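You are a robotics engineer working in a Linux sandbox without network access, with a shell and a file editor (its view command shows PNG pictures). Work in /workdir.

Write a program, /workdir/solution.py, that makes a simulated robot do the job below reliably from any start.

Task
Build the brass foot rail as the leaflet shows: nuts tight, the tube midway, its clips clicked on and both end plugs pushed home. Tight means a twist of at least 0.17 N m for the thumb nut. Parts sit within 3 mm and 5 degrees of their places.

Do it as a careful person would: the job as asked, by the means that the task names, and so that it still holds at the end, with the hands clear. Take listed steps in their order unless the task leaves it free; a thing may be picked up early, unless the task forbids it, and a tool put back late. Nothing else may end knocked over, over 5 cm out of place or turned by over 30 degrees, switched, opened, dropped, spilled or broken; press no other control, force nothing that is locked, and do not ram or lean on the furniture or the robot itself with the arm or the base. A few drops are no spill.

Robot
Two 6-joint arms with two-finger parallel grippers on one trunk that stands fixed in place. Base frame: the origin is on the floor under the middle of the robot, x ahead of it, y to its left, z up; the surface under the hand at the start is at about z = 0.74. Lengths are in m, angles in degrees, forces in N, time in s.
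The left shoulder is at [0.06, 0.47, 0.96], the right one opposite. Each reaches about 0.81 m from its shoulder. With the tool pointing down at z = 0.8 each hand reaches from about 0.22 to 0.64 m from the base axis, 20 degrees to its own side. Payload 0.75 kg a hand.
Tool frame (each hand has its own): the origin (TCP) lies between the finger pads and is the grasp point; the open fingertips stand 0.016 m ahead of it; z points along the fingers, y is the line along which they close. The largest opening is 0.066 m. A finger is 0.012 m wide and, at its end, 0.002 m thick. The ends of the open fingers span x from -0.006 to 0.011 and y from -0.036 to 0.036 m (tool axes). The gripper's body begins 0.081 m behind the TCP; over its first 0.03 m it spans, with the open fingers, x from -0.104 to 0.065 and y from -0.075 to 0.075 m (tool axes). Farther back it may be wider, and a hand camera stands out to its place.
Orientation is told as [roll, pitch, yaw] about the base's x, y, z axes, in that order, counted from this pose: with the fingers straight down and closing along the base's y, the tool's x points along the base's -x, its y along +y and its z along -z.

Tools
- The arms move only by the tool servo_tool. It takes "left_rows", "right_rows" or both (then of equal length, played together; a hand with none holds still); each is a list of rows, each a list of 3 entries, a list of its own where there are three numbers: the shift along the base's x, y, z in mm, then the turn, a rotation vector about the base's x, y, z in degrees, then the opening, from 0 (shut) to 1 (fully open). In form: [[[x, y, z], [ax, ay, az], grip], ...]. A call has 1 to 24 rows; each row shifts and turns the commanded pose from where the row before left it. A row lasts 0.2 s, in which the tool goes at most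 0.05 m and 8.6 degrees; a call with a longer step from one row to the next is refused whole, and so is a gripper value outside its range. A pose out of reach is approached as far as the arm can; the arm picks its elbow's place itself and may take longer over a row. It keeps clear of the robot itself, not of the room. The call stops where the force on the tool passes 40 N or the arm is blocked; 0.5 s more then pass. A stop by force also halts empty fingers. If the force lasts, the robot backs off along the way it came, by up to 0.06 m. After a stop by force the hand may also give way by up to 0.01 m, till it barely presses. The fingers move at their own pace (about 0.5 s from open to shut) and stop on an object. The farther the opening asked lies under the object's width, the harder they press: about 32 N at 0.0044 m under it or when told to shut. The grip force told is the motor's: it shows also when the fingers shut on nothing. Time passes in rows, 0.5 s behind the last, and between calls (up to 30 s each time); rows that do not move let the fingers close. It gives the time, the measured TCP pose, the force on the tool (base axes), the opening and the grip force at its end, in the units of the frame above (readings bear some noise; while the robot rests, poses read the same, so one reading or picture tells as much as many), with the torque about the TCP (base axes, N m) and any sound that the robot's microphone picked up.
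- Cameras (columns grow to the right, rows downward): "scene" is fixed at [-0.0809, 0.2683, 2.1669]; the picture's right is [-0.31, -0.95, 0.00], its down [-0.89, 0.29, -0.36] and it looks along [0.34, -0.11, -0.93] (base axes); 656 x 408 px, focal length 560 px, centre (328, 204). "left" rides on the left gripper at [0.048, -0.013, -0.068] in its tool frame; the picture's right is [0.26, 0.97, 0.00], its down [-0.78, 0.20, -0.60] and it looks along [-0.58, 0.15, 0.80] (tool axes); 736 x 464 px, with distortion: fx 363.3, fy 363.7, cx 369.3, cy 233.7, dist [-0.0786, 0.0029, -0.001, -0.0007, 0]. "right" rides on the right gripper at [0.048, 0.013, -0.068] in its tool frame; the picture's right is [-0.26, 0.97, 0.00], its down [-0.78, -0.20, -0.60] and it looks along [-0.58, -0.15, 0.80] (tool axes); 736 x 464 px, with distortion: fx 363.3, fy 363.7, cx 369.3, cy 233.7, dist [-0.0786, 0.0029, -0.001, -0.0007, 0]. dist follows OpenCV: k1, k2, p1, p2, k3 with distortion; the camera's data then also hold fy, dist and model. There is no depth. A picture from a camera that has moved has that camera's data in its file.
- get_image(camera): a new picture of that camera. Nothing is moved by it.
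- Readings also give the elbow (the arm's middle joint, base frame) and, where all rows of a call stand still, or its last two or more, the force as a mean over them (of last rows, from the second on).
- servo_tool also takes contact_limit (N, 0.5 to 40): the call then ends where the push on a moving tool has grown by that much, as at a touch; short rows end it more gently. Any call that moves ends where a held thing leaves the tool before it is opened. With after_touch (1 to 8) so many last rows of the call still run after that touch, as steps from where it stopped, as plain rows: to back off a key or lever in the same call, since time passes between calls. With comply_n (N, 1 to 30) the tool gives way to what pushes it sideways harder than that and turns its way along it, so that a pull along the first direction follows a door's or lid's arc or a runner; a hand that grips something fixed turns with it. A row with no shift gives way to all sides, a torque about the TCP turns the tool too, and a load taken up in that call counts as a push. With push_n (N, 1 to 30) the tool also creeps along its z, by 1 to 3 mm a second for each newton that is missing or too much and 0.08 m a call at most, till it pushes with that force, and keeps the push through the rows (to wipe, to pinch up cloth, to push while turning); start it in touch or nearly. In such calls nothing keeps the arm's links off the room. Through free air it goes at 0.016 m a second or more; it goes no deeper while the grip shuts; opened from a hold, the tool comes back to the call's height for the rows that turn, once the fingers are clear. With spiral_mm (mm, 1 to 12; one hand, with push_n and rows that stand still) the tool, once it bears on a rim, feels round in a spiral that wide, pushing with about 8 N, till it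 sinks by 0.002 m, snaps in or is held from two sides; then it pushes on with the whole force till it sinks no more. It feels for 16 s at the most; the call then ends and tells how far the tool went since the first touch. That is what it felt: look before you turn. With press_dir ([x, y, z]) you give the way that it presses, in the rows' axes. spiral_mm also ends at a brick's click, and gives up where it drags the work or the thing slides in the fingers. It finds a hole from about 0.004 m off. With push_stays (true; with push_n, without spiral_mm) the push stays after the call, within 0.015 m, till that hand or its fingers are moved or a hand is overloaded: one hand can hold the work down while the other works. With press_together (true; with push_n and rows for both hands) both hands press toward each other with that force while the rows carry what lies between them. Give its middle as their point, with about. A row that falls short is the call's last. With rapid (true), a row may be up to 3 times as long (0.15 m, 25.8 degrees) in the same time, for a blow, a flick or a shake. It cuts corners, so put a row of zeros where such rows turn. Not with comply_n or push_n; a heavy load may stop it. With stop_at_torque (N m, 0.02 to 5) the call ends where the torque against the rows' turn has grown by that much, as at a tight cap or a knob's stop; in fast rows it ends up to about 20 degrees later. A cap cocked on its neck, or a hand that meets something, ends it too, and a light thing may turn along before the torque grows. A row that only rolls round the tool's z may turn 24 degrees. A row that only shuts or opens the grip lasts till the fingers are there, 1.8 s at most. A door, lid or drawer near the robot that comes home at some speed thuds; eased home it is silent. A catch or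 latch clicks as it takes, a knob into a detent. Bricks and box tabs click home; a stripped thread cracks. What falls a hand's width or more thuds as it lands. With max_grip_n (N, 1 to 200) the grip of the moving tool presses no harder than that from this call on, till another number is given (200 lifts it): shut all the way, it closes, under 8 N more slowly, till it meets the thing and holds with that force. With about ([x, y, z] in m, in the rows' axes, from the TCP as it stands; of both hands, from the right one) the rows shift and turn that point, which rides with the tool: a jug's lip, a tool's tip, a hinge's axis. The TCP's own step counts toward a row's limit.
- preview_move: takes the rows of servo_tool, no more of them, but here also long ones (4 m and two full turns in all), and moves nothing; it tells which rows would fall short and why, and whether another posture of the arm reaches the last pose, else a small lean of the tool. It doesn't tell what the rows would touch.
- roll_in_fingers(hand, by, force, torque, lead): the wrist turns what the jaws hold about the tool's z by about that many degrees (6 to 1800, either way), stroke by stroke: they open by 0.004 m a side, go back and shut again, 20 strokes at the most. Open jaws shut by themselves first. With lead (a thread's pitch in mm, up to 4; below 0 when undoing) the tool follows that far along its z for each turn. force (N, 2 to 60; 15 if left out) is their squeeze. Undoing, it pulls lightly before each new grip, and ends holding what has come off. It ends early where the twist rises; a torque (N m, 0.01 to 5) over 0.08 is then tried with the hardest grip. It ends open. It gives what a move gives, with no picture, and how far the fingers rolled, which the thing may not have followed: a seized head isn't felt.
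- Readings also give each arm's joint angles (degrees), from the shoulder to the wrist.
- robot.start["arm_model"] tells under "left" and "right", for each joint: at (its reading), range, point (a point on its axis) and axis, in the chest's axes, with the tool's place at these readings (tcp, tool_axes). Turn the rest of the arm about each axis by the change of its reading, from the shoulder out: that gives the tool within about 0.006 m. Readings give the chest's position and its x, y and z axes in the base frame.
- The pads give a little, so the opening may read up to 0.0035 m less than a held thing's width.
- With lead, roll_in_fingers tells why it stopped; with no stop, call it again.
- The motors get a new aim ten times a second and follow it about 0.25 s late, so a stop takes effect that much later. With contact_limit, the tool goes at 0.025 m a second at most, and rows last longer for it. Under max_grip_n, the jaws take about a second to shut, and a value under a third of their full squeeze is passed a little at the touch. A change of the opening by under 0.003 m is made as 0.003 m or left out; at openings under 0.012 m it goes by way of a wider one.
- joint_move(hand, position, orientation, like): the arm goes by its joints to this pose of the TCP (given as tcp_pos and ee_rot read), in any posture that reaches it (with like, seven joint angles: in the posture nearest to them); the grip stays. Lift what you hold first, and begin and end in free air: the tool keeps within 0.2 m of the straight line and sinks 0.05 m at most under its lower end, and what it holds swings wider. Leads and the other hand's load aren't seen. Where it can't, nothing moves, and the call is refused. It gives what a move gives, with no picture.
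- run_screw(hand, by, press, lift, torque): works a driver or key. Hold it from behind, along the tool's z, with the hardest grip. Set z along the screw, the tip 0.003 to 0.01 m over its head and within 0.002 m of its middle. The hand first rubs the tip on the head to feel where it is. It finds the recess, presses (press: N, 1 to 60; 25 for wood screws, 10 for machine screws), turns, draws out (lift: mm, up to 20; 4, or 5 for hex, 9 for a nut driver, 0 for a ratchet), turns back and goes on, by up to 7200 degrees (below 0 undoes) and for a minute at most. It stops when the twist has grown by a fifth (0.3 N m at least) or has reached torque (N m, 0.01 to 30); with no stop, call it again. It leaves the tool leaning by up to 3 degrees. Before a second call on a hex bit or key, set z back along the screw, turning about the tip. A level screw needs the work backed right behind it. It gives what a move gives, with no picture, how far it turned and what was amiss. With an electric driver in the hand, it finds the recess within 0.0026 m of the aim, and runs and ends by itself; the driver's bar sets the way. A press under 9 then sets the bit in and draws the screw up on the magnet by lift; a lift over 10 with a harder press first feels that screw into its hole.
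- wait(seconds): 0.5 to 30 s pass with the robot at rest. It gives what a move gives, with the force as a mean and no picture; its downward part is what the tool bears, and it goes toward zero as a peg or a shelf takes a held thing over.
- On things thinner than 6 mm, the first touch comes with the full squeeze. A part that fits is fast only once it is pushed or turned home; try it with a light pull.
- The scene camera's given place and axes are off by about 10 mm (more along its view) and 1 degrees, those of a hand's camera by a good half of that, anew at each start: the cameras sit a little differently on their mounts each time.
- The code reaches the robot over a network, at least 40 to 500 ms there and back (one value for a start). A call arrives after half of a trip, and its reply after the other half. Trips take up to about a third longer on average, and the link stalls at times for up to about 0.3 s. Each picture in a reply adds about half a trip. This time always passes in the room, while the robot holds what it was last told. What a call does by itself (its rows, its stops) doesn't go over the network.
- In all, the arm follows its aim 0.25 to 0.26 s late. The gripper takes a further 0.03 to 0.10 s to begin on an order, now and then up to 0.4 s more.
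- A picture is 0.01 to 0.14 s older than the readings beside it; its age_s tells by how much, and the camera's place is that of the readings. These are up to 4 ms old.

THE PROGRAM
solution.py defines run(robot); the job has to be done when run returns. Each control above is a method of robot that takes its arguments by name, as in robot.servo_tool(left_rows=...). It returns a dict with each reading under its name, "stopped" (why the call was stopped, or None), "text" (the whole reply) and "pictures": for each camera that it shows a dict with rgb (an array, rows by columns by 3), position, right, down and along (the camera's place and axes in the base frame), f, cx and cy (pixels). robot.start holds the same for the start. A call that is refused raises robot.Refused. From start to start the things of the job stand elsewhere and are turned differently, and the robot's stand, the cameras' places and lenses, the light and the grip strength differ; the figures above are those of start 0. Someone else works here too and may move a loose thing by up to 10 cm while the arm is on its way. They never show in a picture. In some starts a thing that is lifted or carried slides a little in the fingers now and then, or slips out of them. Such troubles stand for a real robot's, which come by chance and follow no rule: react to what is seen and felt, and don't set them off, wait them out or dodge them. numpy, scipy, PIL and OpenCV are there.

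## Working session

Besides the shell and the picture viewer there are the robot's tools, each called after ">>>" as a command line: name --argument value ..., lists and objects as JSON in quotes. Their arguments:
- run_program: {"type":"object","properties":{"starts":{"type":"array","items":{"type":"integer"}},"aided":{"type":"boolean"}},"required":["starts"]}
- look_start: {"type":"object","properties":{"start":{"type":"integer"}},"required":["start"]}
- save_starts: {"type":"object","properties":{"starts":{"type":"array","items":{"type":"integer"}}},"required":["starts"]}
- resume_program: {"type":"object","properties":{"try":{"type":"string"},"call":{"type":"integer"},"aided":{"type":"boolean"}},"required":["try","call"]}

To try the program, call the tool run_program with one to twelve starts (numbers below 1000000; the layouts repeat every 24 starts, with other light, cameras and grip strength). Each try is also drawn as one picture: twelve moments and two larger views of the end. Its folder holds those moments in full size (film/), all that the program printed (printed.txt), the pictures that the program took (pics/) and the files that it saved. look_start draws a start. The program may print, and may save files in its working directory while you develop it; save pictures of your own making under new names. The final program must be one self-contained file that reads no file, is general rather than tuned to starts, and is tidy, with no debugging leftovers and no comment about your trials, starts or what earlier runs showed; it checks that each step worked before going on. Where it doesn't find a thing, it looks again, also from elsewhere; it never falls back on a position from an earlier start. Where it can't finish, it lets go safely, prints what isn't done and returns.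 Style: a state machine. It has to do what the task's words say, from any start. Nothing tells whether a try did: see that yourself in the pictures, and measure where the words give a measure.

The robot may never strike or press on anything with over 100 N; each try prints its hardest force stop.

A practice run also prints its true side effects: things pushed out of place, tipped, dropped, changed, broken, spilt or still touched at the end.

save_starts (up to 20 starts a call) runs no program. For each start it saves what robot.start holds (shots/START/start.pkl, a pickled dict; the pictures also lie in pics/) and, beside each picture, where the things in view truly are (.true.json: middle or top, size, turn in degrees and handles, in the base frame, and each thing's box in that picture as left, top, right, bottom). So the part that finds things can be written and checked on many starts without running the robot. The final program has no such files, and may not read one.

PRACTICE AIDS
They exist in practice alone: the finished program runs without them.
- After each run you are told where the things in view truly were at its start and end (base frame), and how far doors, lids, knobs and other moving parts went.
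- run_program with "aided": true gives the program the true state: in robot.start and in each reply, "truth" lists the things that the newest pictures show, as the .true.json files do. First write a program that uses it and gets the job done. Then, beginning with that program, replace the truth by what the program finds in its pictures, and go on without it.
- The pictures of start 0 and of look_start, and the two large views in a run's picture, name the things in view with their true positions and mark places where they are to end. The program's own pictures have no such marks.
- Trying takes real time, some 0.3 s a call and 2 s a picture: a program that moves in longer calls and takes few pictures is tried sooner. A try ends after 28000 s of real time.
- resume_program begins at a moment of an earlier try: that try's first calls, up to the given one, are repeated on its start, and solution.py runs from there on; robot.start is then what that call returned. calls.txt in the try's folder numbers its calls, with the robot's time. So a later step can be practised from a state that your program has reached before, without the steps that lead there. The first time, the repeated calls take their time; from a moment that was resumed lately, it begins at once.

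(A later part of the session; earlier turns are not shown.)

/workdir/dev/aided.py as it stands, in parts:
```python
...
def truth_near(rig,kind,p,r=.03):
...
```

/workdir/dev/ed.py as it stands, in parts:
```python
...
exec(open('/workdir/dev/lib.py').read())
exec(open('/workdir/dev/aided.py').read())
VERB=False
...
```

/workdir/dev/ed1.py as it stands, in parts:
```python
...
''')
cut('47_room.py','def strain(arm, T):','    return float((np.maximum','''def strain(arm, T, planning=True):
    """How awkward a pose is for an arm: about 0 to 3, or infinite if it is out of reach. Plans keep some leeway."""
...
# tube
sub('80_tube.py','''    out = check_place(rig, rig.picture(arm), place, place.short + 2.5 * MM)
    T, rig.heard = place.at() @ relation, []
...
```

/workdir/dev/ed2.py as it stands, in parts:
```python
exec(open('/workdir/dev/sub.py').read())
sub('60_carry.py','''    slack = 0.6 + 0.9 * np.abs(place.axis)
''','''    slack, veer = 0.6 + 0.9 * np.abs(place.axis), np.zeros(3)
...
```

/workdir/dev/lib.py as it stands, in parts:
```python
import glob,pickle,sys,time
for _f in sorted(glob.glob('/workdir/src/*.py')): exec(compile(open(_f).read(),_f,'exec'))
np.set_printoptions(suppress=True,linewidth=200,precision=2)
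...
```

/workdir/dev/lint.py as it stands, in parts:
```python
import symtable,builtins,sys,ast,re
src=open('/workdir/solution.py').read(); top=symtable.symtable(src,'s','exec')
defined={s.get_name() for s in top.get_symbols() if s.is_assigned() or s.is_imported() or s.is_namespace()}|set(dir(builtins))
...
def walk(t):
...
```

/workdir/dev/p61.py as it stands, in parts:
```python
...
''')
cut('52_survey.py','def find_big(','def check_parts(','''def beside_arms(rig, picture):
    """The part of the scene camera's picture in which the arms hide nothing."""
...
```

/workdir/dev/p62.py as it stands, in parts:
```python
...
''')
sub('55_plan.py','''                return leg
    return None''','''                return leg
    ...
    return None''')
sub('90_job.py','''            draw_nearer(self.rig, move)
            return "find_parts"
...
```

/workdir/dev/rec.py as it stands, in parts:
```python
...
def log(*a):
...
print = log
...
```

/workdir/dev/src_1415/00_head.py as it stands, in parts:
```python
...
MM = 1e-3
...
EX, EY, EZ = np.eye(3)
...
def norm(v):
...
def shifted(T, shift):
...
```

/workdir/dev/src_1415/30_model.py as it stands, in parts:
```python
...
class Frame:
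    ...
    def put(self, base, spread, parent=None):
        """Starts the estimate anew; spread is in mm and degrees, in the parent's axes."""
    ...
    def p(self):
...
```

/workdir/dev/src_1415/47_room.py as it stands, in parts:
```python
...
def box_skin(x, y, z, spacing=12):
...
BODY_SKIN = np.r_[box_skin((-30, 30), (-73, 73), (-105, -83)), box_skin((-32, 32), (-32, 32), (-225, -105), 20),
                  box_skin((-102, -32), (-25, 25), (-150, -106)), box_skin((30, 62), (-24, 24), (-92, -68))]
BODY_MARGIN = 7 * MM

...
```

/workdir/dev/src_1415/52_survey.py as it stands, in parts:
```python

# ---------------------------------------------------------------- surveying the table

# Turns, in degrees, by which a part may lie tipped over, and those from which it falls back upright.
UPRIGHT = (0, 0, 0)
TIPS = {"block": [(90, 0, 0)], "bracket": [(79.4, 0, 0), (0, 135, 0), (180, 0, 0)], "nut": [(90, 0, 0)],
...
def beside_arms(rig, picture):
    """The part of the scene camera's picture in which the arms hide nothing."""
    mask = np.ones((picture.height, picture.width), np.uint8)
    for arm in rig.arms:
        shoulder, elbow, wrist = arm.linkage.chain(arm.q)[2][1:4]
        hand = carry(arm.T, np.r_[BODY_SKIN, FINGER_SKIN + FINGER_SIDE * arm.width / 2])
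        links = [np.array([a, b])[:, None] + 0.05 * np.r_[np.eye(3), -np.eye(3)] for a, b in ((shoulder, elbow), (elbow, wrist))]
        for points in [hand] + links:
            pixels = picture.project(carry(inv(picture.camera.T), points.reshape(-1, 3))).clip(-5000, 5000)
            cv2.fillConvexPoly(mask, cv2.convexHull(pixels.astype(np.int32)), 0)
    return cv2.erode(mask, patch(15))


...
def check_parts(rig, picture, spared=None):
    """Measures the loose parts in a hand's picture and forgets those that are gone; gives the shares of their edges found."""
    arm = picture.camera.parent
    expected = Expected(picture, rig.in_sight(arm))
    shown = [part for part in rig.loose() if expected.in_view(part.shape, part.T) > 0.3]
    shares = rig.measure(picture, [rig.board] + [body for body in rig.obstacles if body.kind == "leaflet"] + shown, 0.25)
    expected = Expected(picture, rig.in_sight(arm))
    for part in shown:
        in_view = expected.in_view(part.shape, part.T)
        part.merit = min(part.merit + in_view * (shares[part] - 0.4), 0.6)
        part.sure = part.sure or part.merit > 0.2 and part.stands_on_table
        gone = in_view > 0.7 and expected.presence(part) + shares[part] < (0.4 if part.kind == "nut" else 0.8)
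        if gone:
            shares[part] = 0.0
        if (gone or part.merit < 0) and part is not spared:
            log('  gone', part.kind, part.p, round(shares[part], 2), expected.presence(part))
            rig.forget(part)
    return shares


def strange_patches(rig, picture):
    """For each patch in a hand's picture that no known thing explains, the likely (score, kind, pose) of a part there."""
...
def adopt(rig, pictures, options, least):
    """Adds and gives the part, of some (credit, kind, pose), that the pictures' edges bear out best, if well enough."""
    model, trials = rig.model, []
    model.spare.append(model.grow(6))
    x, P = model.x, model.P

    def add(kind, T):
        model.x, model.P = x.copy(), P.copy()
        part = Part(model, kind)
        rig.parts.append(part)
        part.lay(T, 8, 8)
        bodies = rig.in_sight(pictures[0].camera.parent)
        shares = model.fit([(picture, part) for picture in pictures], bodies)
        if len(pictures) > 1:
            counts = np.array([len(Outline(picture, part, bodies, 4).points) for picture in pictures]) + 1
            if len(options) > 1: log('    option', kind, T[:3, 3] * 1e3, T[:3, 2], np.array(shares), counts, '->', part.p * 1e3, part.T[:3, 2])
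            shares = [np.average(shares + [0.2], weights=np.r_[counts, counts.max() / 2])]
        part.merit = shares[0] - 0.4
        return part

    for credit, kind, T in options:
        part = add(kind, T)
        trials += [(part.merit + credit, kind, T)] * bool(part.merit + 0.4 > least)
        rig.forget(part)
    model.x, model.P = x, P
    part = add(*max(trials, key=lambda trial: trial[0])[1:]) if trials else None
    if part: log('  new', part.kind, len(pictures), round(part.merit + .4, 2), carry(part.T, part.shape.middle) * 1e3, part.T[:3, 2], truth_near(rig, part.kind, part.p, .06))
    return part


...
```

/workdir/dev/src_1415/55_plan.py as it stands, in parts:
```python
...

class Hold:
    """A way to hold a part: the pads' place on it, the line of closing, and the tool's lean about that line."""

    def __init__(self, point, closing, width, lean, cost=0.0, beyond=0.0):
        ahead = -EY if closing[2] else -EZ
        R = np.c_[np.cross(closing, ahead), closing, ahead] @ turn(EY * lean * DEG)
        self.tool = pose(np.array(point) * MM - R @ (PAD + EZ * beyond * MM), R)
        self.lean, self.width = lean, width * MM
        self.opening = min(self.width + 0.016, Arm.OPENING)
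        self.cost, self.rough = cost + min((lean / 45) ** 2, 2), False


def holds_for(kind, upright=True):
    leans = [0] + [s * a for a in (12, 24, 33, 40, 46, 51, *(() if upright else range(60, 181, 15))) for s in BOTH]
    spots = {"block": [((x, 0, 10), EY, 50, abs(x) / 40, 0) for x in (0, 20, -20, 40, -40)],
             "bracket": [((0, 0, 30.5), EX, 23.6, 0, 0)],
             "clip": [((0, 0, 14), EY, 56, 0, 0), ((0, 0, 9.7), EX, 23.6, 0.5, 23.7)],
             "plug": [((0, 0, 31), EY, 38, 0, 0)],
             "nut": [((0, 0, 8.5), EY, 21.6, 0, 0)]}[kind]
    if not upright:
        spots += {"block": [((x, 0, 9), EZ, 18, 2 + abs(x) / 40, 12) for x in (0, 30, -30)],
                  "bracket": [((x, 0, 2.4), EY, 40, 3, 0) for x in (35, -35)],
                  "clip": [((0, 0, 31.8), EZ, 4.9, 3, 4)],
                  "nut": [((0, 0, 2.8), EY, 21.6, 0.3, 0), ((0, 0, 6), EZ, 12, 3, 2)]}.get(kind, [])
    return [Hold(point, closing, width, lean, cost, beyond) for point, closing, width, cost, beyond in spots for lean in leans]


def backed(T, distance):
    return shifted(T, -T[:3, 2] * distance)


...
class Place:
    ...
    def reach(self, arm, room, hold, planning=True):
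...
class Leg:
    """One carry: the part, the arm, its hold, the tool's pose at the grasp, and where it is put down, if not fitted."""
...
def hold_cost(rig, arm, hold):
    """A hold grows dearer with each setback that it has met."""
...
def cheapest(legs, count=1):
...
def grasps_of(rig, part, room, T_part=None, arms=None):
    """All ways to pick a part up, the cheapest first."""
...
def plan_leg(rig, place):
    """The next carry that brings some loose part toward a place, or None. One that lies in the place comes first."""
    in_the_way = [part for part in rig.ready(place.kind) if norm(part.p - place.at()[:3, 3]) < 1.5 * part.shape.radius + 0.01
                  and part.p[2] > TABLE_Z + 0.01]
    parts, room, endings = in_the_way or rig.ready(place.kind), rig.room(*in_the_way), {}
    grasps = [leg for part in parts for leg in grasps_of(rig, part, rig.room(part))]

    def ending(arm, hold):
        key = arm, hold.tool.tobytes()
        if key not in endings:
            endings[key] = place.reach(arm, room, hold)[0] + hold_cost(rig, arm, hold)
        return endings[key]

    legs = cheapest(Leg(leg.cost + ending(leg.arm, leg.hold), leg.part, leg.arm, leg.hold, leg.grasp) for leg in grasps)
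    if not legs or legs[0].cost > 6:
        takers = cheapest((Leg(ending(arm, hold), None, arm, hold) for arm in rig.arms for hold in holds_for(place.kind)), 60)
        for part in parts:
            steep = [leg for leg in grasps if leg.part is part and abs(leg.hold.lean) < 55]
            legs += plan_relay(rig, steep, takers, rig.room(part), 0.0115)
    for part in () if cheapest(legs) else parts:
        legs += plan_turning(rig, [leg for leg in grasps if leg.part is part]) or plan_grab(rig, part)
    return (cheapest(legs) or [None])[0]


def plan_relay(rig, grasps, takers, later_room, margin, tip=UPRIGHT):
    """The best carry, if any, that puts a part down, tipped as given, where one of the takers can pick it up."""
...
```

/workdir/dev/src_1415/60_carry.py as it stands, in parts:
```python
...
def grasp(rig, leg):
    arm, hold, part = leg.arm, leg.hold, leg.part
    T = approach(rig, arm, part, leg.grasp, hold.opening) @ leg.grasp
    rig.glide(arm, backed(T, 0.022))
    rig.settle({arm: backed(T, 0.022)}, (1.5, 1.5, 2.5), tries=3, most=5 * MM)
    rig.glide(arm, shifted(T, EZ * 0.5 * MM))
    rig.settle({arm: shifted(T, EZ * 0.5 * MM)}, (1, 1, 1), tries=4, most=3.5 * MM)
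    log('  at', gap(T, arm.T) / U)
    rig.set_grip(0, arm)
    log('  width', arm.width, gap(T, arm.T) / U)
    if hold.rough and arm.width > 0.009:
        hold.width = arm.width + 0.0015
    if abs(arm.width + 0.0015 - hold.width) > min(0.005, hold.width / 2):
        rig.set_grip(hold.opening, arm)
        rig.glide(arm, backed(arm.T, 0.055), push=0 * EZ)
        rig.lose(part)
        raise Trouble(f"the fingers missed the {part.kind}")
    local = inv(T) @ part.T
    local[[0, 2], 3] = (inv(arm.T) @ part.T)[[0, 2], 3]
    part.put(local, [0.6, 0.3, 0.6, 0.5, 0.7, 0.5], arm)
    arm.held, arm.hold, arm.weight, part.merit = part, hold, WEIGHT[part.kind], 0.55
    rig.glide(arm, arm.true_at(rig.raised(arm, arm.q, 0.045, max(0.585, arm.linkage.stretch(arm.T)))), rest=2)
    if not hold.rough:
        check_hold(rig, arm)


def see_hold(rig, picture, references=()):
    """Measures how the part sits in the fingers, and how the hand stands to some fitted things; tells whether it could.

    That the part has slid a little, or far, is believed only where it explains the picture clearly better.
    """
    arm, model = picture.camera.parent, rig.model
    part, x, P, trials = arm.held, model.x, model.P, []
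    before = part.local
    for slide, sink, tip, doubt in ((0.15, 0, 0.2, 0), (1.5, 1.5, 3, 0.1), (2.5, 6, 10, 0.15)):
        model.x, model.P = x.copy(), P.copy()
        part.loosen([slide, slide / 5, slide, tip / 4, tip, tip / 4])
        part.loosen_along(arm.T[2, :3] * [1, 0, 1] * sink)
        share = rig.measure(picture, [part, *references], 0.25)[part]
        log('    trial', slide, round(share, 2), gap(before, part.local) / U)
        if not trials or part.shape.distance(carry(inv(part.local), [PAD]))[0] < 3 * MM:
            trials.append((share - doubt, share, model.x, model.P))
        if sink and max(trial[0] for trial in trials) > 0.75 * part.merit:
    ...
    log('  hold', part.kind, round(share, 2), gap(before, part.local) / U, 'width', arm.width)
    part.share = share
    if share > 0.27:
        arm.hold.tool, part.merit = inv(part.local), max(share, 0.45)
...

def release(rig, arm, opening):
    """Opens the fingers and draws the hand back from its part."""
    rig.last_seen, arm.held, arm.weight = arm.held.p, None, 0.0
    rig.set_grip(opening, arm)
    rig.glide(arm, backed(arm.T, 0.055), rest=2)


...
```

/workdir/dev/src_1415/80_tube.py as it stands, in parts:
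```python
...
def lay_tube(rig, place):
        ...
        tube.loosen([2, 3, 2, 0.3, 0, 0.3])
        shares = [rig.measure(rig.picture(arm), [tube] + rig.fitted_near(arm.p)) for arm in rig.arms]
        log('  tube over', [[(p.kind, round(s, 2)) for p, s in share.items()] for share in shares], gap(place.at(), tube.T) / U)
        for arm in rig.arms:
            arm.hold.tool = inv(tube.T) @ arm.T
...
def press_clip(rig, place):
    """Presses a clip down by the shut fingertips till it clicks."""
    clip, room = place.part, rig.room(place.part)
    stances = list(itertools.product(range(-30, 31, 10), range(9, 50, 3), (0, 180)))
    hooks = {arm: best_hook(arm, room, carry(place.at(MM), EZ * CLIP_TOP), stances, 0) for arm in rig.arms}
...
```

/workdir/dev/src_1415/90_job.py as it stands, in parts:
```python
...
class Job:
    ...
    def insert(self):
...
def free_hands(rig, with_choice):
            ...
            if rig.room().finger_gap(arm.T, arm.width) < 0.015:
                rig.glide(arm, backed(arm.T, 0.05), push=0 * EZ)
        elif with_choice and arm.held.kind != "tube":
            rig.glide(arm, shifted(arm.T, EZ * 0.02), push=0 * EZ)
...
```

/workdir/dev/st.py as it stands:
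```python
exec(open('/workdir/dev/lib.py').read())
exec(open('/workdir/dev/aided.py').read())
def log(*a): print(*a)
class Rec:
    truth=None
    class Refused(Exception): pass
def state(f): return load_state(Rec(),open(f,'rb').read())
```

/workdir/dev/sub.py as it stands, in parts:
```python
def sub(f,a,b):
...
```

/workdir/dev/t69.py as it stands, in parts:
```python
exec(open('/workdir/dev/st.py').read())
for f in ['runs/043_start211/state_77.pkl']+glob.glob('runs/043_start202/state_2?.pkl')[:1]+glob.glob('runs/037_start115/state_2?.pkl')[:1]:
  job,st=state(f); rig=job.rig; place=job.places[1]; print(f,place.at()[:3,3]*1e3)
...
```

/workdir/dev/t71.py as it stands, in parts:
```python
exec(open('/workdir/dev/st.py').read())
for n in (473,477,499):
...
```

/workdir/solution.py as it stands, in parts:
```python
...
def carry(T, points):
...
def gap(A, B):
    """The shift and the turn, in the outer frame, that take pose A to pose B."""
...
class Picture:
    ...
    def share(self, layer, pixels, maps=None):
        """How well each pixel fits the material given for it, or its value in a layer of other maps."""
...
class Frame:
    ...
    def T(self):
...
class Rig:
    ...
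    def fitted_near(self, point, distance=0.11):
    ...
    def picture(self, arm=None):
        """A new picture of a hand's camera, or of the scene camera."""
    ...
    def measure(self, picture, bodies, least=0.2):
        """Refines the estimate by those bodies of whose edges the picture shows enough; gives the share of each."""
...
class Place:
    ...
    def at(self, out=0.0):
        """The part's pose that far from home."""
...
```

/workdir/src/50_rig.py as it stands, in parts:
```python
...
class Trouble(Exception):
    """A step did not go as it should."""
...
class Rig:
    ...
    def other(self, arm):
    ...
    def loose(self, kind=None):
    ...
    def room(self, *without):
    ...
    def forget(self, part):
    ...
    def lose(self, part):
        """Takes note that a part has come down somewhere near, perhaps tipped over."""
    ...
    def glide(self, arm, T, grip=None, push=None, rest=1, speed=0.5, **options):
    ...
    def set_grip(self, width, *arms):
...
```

```bash
cd /workdir && python3 - <<'E'
import sys; sys.path.insert(0,'/workdir/dev')
from sub import *
sub('47_room.py','''                  box_skin((-102, -32), (-25, 25), (-150, -106)), box_skin((30, 62), (-24, 24), (-92, -68))]
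''','''                  box_skin((-102, -32), (-25, 25), (-150, -106)), box_skin((-113, -103), (-23, 23), (-125, -114)),
                  box_skin((30, 62), (-24, 24), (-92, -68))]
''')
sub('55_plan.py','for x in (0, 20, -20, 40, -40)]','for x in (0, 20, -20, 40, -40, 54, -54)]')
sub('55_plan.py','''            endings[key] = place.reach(arm, room, hold)[0] + hold_cost(rig, arm, hold)
''','''            cost = place.reach(arm, room, hold)[0]
            endings[key] = hold_cost(rig, arm, hold) + (cost if cost < np.inf else TIGHT + place.reach(arm, room, hold, False)[0])
''')
sub('55_plan.py','''def backed(T, distance):''','''def backed(T, distance):''')
sub('55_plan.py','''class Hold:
''','''# What it costs to do without the leeway that plans otherwise keep.
TIGHT = 12


class Hold:
''')
sub('55_plan.py','''    legs = cheapest(Leg(leg.cost + ending(leg.arm, leg.hold), leg.part, leg.arm, leg.hold, leg.grasp) for leg in grasps)
    if not legs or legs[0].cost > 6:
        takers = cheapest((Leg(ending(arm, hold), None, arm, hold) for arm in rig.arms for hold in holds_for(place.kind)), 60)
        for part in parts:
            steep = [leg for leg in grasps if leg.part is part and abs(leg.hold.lean) < 55]
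            legs += plan_relay(rig, steep, takers, rig.room(part), 0.0115)
    for part in () if cheapest(legs) else parts:
''','''    legs = cheapest(Leg(leg.cost + ending(leg.arm, leg.hold), leg.part, leg.arm, leg.hold, leg.grasp) for leg in grasps)
    if legs and legs[0].cost <= 6:
        return legs[0]
    takers = cheapest((Leg(ending(arm, hold), None, arm, hold) for arm in rig.arms for hold in holds_for(place.kind)), 60)
    for part in parts:
        steep = [leg for leg in grasps if leg.part is part and abs(leg.hold.lean) < 55]
        legs += plan_relay(rig, steep, takers, rig.room(part), 0.0115)
    for part in parts if takers and not legs else ():
''')
sub('60_carry.py','''def release(rig, arm, opening):
    """Opens the fingers and draws the hand back from its part."""
    rig.last_seen, arm.held, arm.weight = arm.held.p, None, 0.0
    rig.set_grip(opening, arm)
    rig.glide(arm, backed(arm.T, 0.055), rest=2)
''','''def withdraw(rig, arm, push=None):
    """Draws an empty hand back along its fingers; where it catches on something, it is lifted off that."""
    if rig.glide(arm, backed(arm.T, 0.055), push=push, rest=2, may_stop=True):
        rig.glide(arm, shifted(arm.T, EZ * 0.035), push=0 * EZ)
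        raise Trouble("the hand caught on something")


def release(rig, arm, opening):
    rig.last_seen, arm.held, arm.weight = arm.held.p, None, 0.0
    rig.set_grip(opening, arm)
    withdraw(rig, arm)
''')
sub('60_carry.py','''        rig.set_grip(hold.opening, arm)
        rig.glide(arm, backed(arm.T, 0.055), push=0 * EZ)
        rig.lose(part)
''','''        rig.set_grip(hold.opening, arm)
        rig.lose(part)
''')
sub('90_job.py','''                rig.glide(arm, backed(arm.T, 0.05), push=0 * EZ)
''','''                withdraw(rig, arm, 0 * EZ)
''')
sub('52_survey.py','''        part.merit = min(part.merit + in_view * (shares[part] - 0.4), 0.6)
''','''        part.merit = min(part.merit + in_view * (shares[part] - 0.4) * (shares[part] > 0), 0.6)
''')
sub('52_survey.py','''        trials += [(part.merit + credit, kind, T)] * bool(part.merit + 0.4 > least)
        rig.forget(part)
''','''        rig.forget(part)
        known = any(other.kind == kind and other.sure and norm(other.p - part.p) < 6 * MM for other in rig.parts)
        if part.merit + 0.4 > least and not known:
            trials.append((part.merit + credit, kind, T))
''')
E
(OMP_NUM_THREADS=1 python3 dev/t30.py $(seq 0 11) > /tmp/new_a.txt 2>&1 & OMP_NUM_THREADS=1 python3 dev/t30.py $(seq 12 23) > /tmp/new_b.txt 2>&1; wait); diff <(cat /tmp/old_?.txt | sed 's/ t[0-9]*$//') <(cat /tmp/new_?.txt| sed 's/ t[0-9]*$//') | grep "^[<>]" | sort -k2,2n -s | cut -c1-260; cat /tmp/new_?.txt | grep -o "t[0-9]*$" | tr '\n' ' '; cat > dev/t72.py <<'E'
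exec(open('/workdir/dev/st.py').read())
job,st=state('runs/043_start211/state_77.pkl'); rig=job.rig; place=job.place
for i in range(3):
    leg=plan_leg(rig,place); print(leg.arm.name,leg.hold.lean,leg.hold.tool[:3,3]*1e3,leg.cost,leg.hold.rough,leg.rest is None or leg.rest[:3,3])
    if leg.rest is None: break
    leg.part.put(leg.rest,[0]*6)
E
OMP_NUM_THREADS=1 python3 dev/t72.py
```

```text
<  8 (0.51,+0.07) [MOVE plug -24/0.4] [DRAG block [-16.  -0.] 0.6] bl:l40/5 bl:l0/1 br:r-12/1 br:r0/3>l0/0 nu:r-12/0 nu:l-24/1 nu:l0/0 nu:r0/3>l0/0 cl:l0/4>r24/1 cl:l-12/1 pl:r12/1 pl:r0/3>l0/0
>  8 (0.51,+0.07) [MOVE plug -24/0.4] [DRAG block [-16.  -0.] 0.6] bl:l40/6 bl:l0/1 br:r-12/1 br:r0/3>l0/0 nu:r-12/0 nu:l-24/1 nu:l0/0 nu:r0/3>l0/0 cl:l0/4>r24/1 cl:l-12/1 pl:r12/1 pl:r0/3>l0/0
< 12 (0.51,-0.13) bl:r24/6 bl:l24/3 br:r0/0 br:r33/2 nu:r0/0 nu:r0/0 nu:r-12/1 nu:l-12/1 cl:l0/4>r0/1 cl:l-40/3 pl:r0/0 pl:r0/4>l0/0
> 12 (0.51,-0.13) bl:r24/5 bl:l24/3 br:r0/0 br:r33/2 nu:r0/0 nu:r0/0 nu:r-12/1 nu:l-12/1 cl:l0/4>r0/1 cl:l-40/3 pl:r0/0 pl:r0/4>l0/0
< 13 (0.56,+0.07) [MOVE nut 24/3.1] bl:l0/6>r-33/3 bl:l0/1 br:r24/1 br:r0/3>l-12/0 nu:r-12/0 nu:l-40/3 nu:l-12/0 nu:r0/3>l0/0 cl:l0/4>r33/2 cl:l12/1 pl:r12/1 pl:r-24/4>l-12/0
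> 13 (0.56,+0.07) [MOVE nut 24/3.1] bl:l0/6>r-33/3 bl:l0/1 br:r24/1 br:r0/3>l-12/0 nu:r-12/0 nu:l-40/3 nu:l-12/0 nu:r0/3>l0/0 cl:l0/4>r33/2 cl:l12/1 pl:r12/1 pl:r-24/4>l-12/1
< 14 (0.51,+0.07) bl:l40/5 bl:l0/2 br:r-12/1 br:r0/3>l0/0 nu:r-12/0 nu:l-24/1 nu:l-12/0 nu:l12/2 cl:l-12/4>r24/1 cl:l-24/1 pl:r-12/1 pl:r-12/3>l0/0
> 14 (0.51,+0.07) bl:l40/5 bl:l0/2 br:r-12/1 br:r0/3>l0/0 nu:r-12/0 nu:l-24/1 nu:l-12/0 nu:l12/2 cl:l-12/4>r24/1 cl:l-24/1 pl:r12/1 pl:r-12/3>l0/0
< 15 (0.56,+0.07) bl:l0/6>r-33/3 bl:l0/1 br:r24/1 br:r0/3>l-12/0 nu:r-12/0 nu:l-33/2 nu:l-12/0 nu:l-12/0 cl:l0/4>r33/2 cl:l-12/1 pl:r24/1 pl:r-12/4>l-12/0
> 15 (0.56,+0.07) bl:l0/6>r-33/3 bl:l0/1 br:r24/1 br:r0/3>l-12/0 nu:r-12/0 nu:l-33/2 nu:l-12/0 nu:l-12/0 cl:l0/4>r33/2 cl:l-12/1 pl:r24/1 pl:r-12/4>l-12/1
< 16 (0.51,+0.07) bl:l33/6 bl:l0/1 br:r-12/1 br:r0/3>l0/0 nu:r-12/0 nu:l33/2 nu:l0/0 nu:l0/1 cl:l0/4>r24/1 cl:l0/3 pl:r-12/1 pl:r0/3>l0/0
> 16 (0.51,+0.07) bl:l33/6 bl:l0/1 br:r-12/1 br:r0/3>l0/0 nu:r-12/0 nu:l33/2 nu:l0/0 nu:l0/1 cl:l0/4>r24/1 cl:l0/3 pl:r0/1 pl:r-12/3>l0/0
< 17 (0.51,+0.07) [MOVE nut -12/0.2] bl:l40/5 bl:l0/1 br:r-12/1 br:r0/3>l0/0 nu:r-12/0 nu:l-24/1 nu:l0/0 nu:l0/0 cl:l0/4>r24/1 cl:l0/2 pl:r12/1 pl:r-46/6>l0/0
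> 17 (0.51,+0.07) [MOVE nut -12/0.2] bl:l40/6 bl:l0/1 br:r-12/1 br:r0/3>l0/0 nu:r-12/0 nu:l-24/1 nu:l0/0 nu:l0/0 cl:l0/4>r24/1 cl:l0/2 pl:r12/1 pl:r-46/6>l0/0
< 18 (0.51,-0.13) [DRAG block [-54.  39.] 1.1] [DRAG bracket [-33.   6.] 0.6] bl:l0/5>r24/2 bl:l-33/2 br:r0/0 br:r33/2 nu:r0/0 nu:r-12/1 nu:r-12/1 nu:r24/8>l-12/0 cl:l0/4>r0/1 cl:l-33/2 pl:r-12/0 pl:r0/3>l0/0
> 18 (0.51,-0.13) [DRAG block [-54.  39.] 1.1] [DRAG bracket [-33.   6.] 0.6] bl:l0/5>r24/2 bl:l-33/2 br:r0/0 br:r33/2 nu:r0/0 nu:r-12/1 nu:r-12/1 nu:r24/8>l-12/0 cl:l0/4>r0/1 cl:l-33/2 pl:r-12/1 pl:r0/3>l0/0
< 19 (0.61,-0.03) [MOVE plug 51/3.6] bl:l0/6>r24/4 bl:l0/8>l40/5 br:r-24/1 br:r0/4>l-33/1 nu:r-33/3 nu:r-40/4 nu:l40/5 nu:l24/1 cl:l0/5>r33/2 cl:l24/4 pl:r12/1 pl:r0/4>l-12/1
> 19 (0.61,-0.03) [MOVE plug 51/3.7] bl:l0/6>r24/4 bl:l0/8>l33/6 br:r-24/1 br:r0/4>l-33/1 nu:r-33/3 nu:r-40/4 nu:l40/5 nu:l24/1 cl:l0/5>r33/2 cl:l24/4 pl:r12/1 pl:r0/4>l-12/1
< 23 (0.51,+0.07) [DRAG nut [ 30. -52.] 2.8] [MOVE nut -33/1.5] bl:l40/5 bl:l-24/2 br:r-12/1 br:r-12/3>l-12/0 nu:r-12/0 nu:l24/2 nu:l0/0 nu:l0/0 cl:l0/4>r24/1 cl:l12/1 pl:r12/1 pl:r-12/3>l0/0
> 23 (0.51,+0.07) [DRAG nut [ 30. -52.] 2.8] [MOVE nut -33/1.5] bl:l40/6 bl:l-24/2 br:r-12/1 br:r-12/3>l-12/0 nu:r-12/0 nu:l24/2 nu:l0/0 nu:l0/0 cl:l0/4>r24/1 cl:l12/1 pl:r12/1 pl:r-12/3>l0/0
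t15 t40 t40 t26 t37 t13 t32 t21 t40 t25 t21 t22 t14 t29 t12 t16 t17 t18 t41 t24 t22 t21 t19 t33 Traceback (most recent call last):
  File "/workdir/dev/t72.py", line 4, in <module>
    leg=plan_leg(rig,place); print(leg.arm.name,leg.hold.lean,leg.hold.tool[:3,3]*1e3,leg.cost,leg.hold.rough,leg.rest is None or leg.rest[:3,3])
                                   ^^^^^^^
AttributeError: 'NoneType' object has no attribute 'arm'
```

```bash
cd /workdir && cat > dev/t72.py <<'E'
exec(open('/workdir/dev/st.py').read())
for n in (77,85,103):
  job,st=state(f'runs/043_start211/state_{n}.pkl'); rig=job.rig; place=job.place; room=rig.room()
  print(n,st,[(p.p,p.sure) for p in rig.loose('block')])
  part=rig.loose('block')[0]
  print(' grasps',[(g.arm.name,g.hold.lean,round(g.hold.tool[0,3]*1e3),round(g.cost,1)) for g in grasps_of(rig,part,rig.room(part))[:6]])
  for pl in (True,False): print(' ends',sorted((round(place.reach(rig.left,room,h,pl)[0]+h.cost,1),h.lean,round(h.tool[0,3]*1e3)) for h in holds_for('block'))[:6])
  for i in range(3):
    leg=plan_leg(rig,place)
    if leg is None: print(None); break
    print(leg.arm.name,leg.hold.lean,leg.hold.tool[:3,3]*1e3,leg.cost,leg.hold.rough,leg.rest is None or leg.rest[:3,3])
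    if leg.rest is None: break
    leg.part.put(leg.rest,[0]*6)
E
OMP_NUM_THREADS=1 python3 dev/t72.py
```

```text
77 find_parts [(array([0.63, 0.29, 0.74]), False)]
 grasps [('left', 0, 23, 5.0), ('left', 0, -17, 5.1), ('left', -12, 21, 5.1), ('left', 0, -37, 5.5), ('left', 0, 43, 5.6)]
 ends [(np.float64(4.4), 40, 62), (np.float64(4.8), -40, -57), (np.float64(4.8), 46, 63), (np.float64(4.9), -46, -58), (np.float64(5.1), 33, 62), (np.float64(5.3), -51, -59)]
 ends [(np.float64(4.4), 40, 62), (np.float64(4.8), -40, -57), (np.float64(4.8), 40, 48), (np.float64(4.8), 46, 63), (np.float64(4.9), -46, -58), (np.float64(4.9), 46, 49)]
None
85 fetch [(array([0.63, 0.29, 0.74]), True)]
 grasps [('left', -12, 1, 4.4), ('left', 0, 3, 4.6), ('left', 0, 23, 4.6), ('left', 0, -17, 4.7), ('left', 12, -15, 4.7), ('left', -12, 21, 4.8)]
 ends [(np.float64(4.4), 40, 62), (np.float64(4.8), -40, -57), (np.float64(4.8), 46, 63), (np.float64(4.9), -46, -58), (np.float64(5.1), 33, 62), (np.float64(5.3), -51, -59)]
 ends [(np.float64(4.4), 40, 62), (np.float64(4.8), -40, -57), (np.float64(4.8), 40, 48), (np.float64(4.8), 46, 63), (np.float64(4.9), -46, -58), (np.float64(4.9), 46, 49)]
left -12 [ 1.26  0.   19.47] 12.120630895716783 False [0.47 0.3  0.74]
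left 40 [62.24  0.   14.84] 6.8614424270067635 False True
103 fetch [(array([0.48, 0.3 , 0.74]), np.True_)]
 grasps [('left', 0, 3, 0.0), ('left', 12, 5, 0.1), ('left', -12, 1, 0.1), ('left', 24, 7, 0.3), ('left', 0, 23, 0.5), ('left', 0, -17, 0.5)]
 ends [(np.float64(4.4), 40, 62), (np.float64(4.5), 46, 63), (np.float64(4.7), -40, -57), (np.float64(4.8), -46, -58), (np.float64(4.8), 51, 63), (np.float64(5.0), 33, 62)]
 ends [(np.float64(4.4), 40, 62), (np.float64(4.5), 46, 63), (np.float64(4.6), 46, 49), (np.float64(4.7), -40, -57), (np.float64(4.7), 40, 48), (np.float64(4.8), -46, -58)]
left 0 [ 3.2  0.  19. ] 7.546524466060197 False [0.45 0.27 0.74]
left 40 [62.24  0.   14.84] 6.59277129284017 False True
```

```bash
cd /workdir && python3 - <<'E'
import sys; sys.path.insert(0,'/workdir/dev')
from sub import *
sub('60_carry.py','''    before = part.local
''','''    before = part.local  # dev
''')
sub('60_carry.py','''    part.share = share
''','')
sub('80_tube.py','''        shares = [rig.measure(rig.picture(arm), [tube] + rig.fitted_near(arm.p)) for arm in rig.arms]
        log('  tube over', [[(p.kind, round(s, 2)) for p, s in share.items()] for share in shares], gap(place.at(), tube.T) / U)
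''','''        for arm in rig.arms:
            rig.measure(rig.picture(arm), [tube] + rig.fitted_near(arm.p))
        log('  tube over', gap(place.at(), tube.T) / U)
''')
sub('80_tube.py','''    clip, room = place.part, rig.room(place.part)
''','''    room = rig.room(place.part)
''')
sub('52_survey.py','''    part = add(*max(trials, key=lambda trial: trial[0])[1:]) if trials else None
    if part: log('  new', part.kind, len(pictures), round(part.merit + .4, 2), carry(part.T, part.shape.middle) * 1e3, part.T[:3, 2], truth_near(rig, part.kind, part.p, .06))
    return part
''','''    return add(*max(trials, key=lambda trial: trial[0])[1:]) if trials else None
''')
E
cat >> dev/aided.py <<'E'
_adopt=adopt
def adopt(rig,pictures,options,least):
    part=_adopt(rig,pictures,options,least)
    if part: log('  new', part.kind, len(pictures), round(part.merit + .4, 2), carry(part.T, part.shape.middle) * 1e3, part.T[:3, 2], truth_near(rig, part.kind, part.p, .06))
    return part
E
cat > dev/build.py <<'E'
# build.py final | build.py [state=runs/.../state_x.pkl] [exp.py ...]
import sys,glob,base64,ast,re
parts=[open(f).read() for f in sorted(glob.glob('/workdir/src/*.py'))]
def strip(s):
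    islog=lambda n: isinstance(n,ast.Expr) and isinstance(n.value,ast.Call) and getattr(n.value.func,'id','')=='log'
    drop=set()
    for n in ast.walk(ast.parse(s)):
        if islog(n) or isinstance(n,ast.If) and not n.orelse and all(map(islog,n.body)): drop|=set(range(n.lineno,n.end_lineno+1))
    s=''.join(l for i,l in enumerate(s.splitlines(True),1) if i not in drop and not l.rstrip().endswith('# dev'))
    s=re.sub(r'\n+# ------','\n\n\n# ------',s)
    return s.rstrip()+'\n'
if sys.argv[1:]!=['final']:
    parts.append(open('/workdir/dev/aided.py').read())
    for a in sys.argv[1:]:
        if a.startswith('state='): parts.append('STATE=%r\n'%base64.b85encode(open(a[6:],'rb').read()))
        else: parts.append(open(a).read())
    parts.append(open('/workdir/dev/rec.py').read())
    out=''.join(parts)
else: out=strip(''.join(parts))
ast.parse(out)
open('/workdir/solution.py','w').write(out)
E
python3 dev/build.py final && wc solution.py && grep -n "log(\|truth\|\bU\b\|__import__" solution.py; cat dev/lint.py; python3 dev/lint.py; awk 'length>130' solution.py | wc -l; awk 'length>120' solution.py | wc -l; python3 -m pyflakes solution.py 2>&1 | head
```

```text
  2758  17175 134769 solution.py
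331:        level = np.log(smooth + 6)
import symtable,builtins,sys,ast,re
src=open('/workdir/solution.py').read(); top=symtable.symtable(src,'s','exec')
defined={s.get_name() for s in top.get_symbols() if s.is_assigned() or s.is_imported() or s.is_namespace()}|set(dir(builtins))
used=set()
def walk(t):
    for s in t.get_symbols():
        if s.is_referenced() and (s.is_global() or t is top):
            used.add(s.get_name())
            if s.get_name() not in defined: print('undefined',s.get_name(),'in',t.get_name())
        if t is not top and t.get_type()=='function' and s.is_local() and not s.is_referenced() and not s.is_parameter() and not s.get_name().startswith(('_','.')) and not any(s.get_name() in [x.get_name() for x in c.get_symbols()] for c in t.get_children()): print('unused local',s.get_name(),'in',t.get_name())
    for c in t.get_children(): walk(c)
walk(top)
print('unused globals',sorted(defined-used-set(dir(builtins))))
tree=ast.parse(src); stores={n.attr for n in ast.walk(tree) if isinstance(n,ast.Attribute) and isinstance(n.ctx,ast.Store)}|{n.name for n in ast.walk(tree) if isinstance(n,ast.FunctionDef)}|{t.id for c in ast.walk(tree) if isinstance(c,ast.ClassDef) for n in c.body if isinstance(n,ast.Assign) for t in n.targets if isinstance(t,ast.Name)}
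own={n.attr for n in ast.walk(tree) if isinstance(n,ast.Attribute) and isinstance(n.value,ast.Name) and n.value.id in('rig','self','arm','place','part','leg','hold','job','drag','stroke','tube','clip')}
print('unknown attrs',own-stores)
unused local n in loft
unused local r in lathe
unused local h in lathe
unused local order in lathe
unused local stud in board_shape
unused local clear in edge_maps
unused local direction in edge_maps
unused local pixels in slopes
unused local J in slide
unused local flips in likenesses
unused local c in finger_skin
unused local d in finger_skin
unused local held in room
unused local first in play
unused local longest in travel
unused local x in calibrate_cameras
unused local y in calibrate_cameras
unused local swing in calibrate_cameras
unused local aside in find_big_things
unused local swing in find_big_things
unused local cost in close_views
unused local x in survey
unused local y in survey
unused local ahead in survey
unused local aside in survey
unused local distance in survey
unused local swing in survey
unused local arms in search
unused local swing in search
unused local x in search
unused local y in search
unused local leans in holds_for
unused local fall in let_go
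unused local angle in check_tube
unused local room in press_clip
unused local stances in press_clip
unused local room in plug_pushers
unused local T in find_parts
unused globals ['run']
unknown attrs {'reshape'}
13
72
python3.13: No module named pyflakes
```

```bash
cd /workdir && ls src dev && wc -l src/*.py
```

```text
dev:
aided.py
base0.py
base1.py
boards.pkl
boards_true.pkl
build.py
cal.pkl
col.py
crops.py
e0.py
e1.py
e10.py
e11.py
e12.py
e13.py
e14.py
e15.py
e16.py
e17.py
e18.py
e19.py
e2.py
e20.py
e21.py
e22.py
e23.py
e24.py
e3.py
e4.py
e5.py
e6.py
e7.py
e8.py
e9.py
e_cal.py
e_step.py
ed.py
ed1.py
ed2.py
eh.py
eo.py
ep.py
ev.sh
ev2.sh
ew.py
fake.py
lay.py
lib.py
lint.py
mont.py
old_60_carry.py
old_aided.py
p60.py
p61.py
p62.py
pic.py
pics.py
rec.py
replay.py
servo.pkl
shapefit.py
sim.py
slips.py
src_0630
src_0845
src_0900
src_1000
src_1100
src_1115
src_1215
src_1355
src_1410
src_1415
st.py
sub.py
t1.py
t10.py
t11.py
t12.py
t13.py
t14.py
t15.py
t16.py
t17.py
t18.py
t19.py
t2.py
t20.py
t21.py
t22.py
t23.py
t24.py
t25.py
t26.py
t27.py
t28.py
t29.py
t3.py
t30.py
t31.py
t32.py
t33.py
t34.py
t35.py
t36.py
t37.py
t4.py
t40.py
t41.py
t5.py
t50.py
t51.py
t52.py
t53.py
t6.py
t60.py
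t61.py
t62.py
t63.py
t64.py
t65.py
t66.py
t67.py
t68.py
t69.py
t6b.py
t7.out
t7.py
t70.py
t71.py
t72.py
t8.py
t9.py
truths.py
ts.py
why.py

src:
00_head.py
10_shapes.py
12_kit.py
20_picture.py
30_model.py
35_find.py
40_kin.py
45_arm.py
47_room.py
50_rig.py
52_survey.py
55_plan.py
60_carry.py
70_nuts.py
80_tube.py
90_job.py
    80 src/00_head.py
   121 src/10_shapes.py
    84 src/12_kit.py
   116 src/20_picture.py
   246 src/30_model.py
   198 src/35_find.py
    56 src/40_kin.py
   144 src/45_arm.py
    76 src/47_room.py
   274 src/50_rig.py
   298 src/52_survey.py
   350 src/55_plan.py
   253 src/60_carry.py
   128 src/70_nuts.py
   197 src/80_tube.py
   179 src/90_job.py
  2800 total
```

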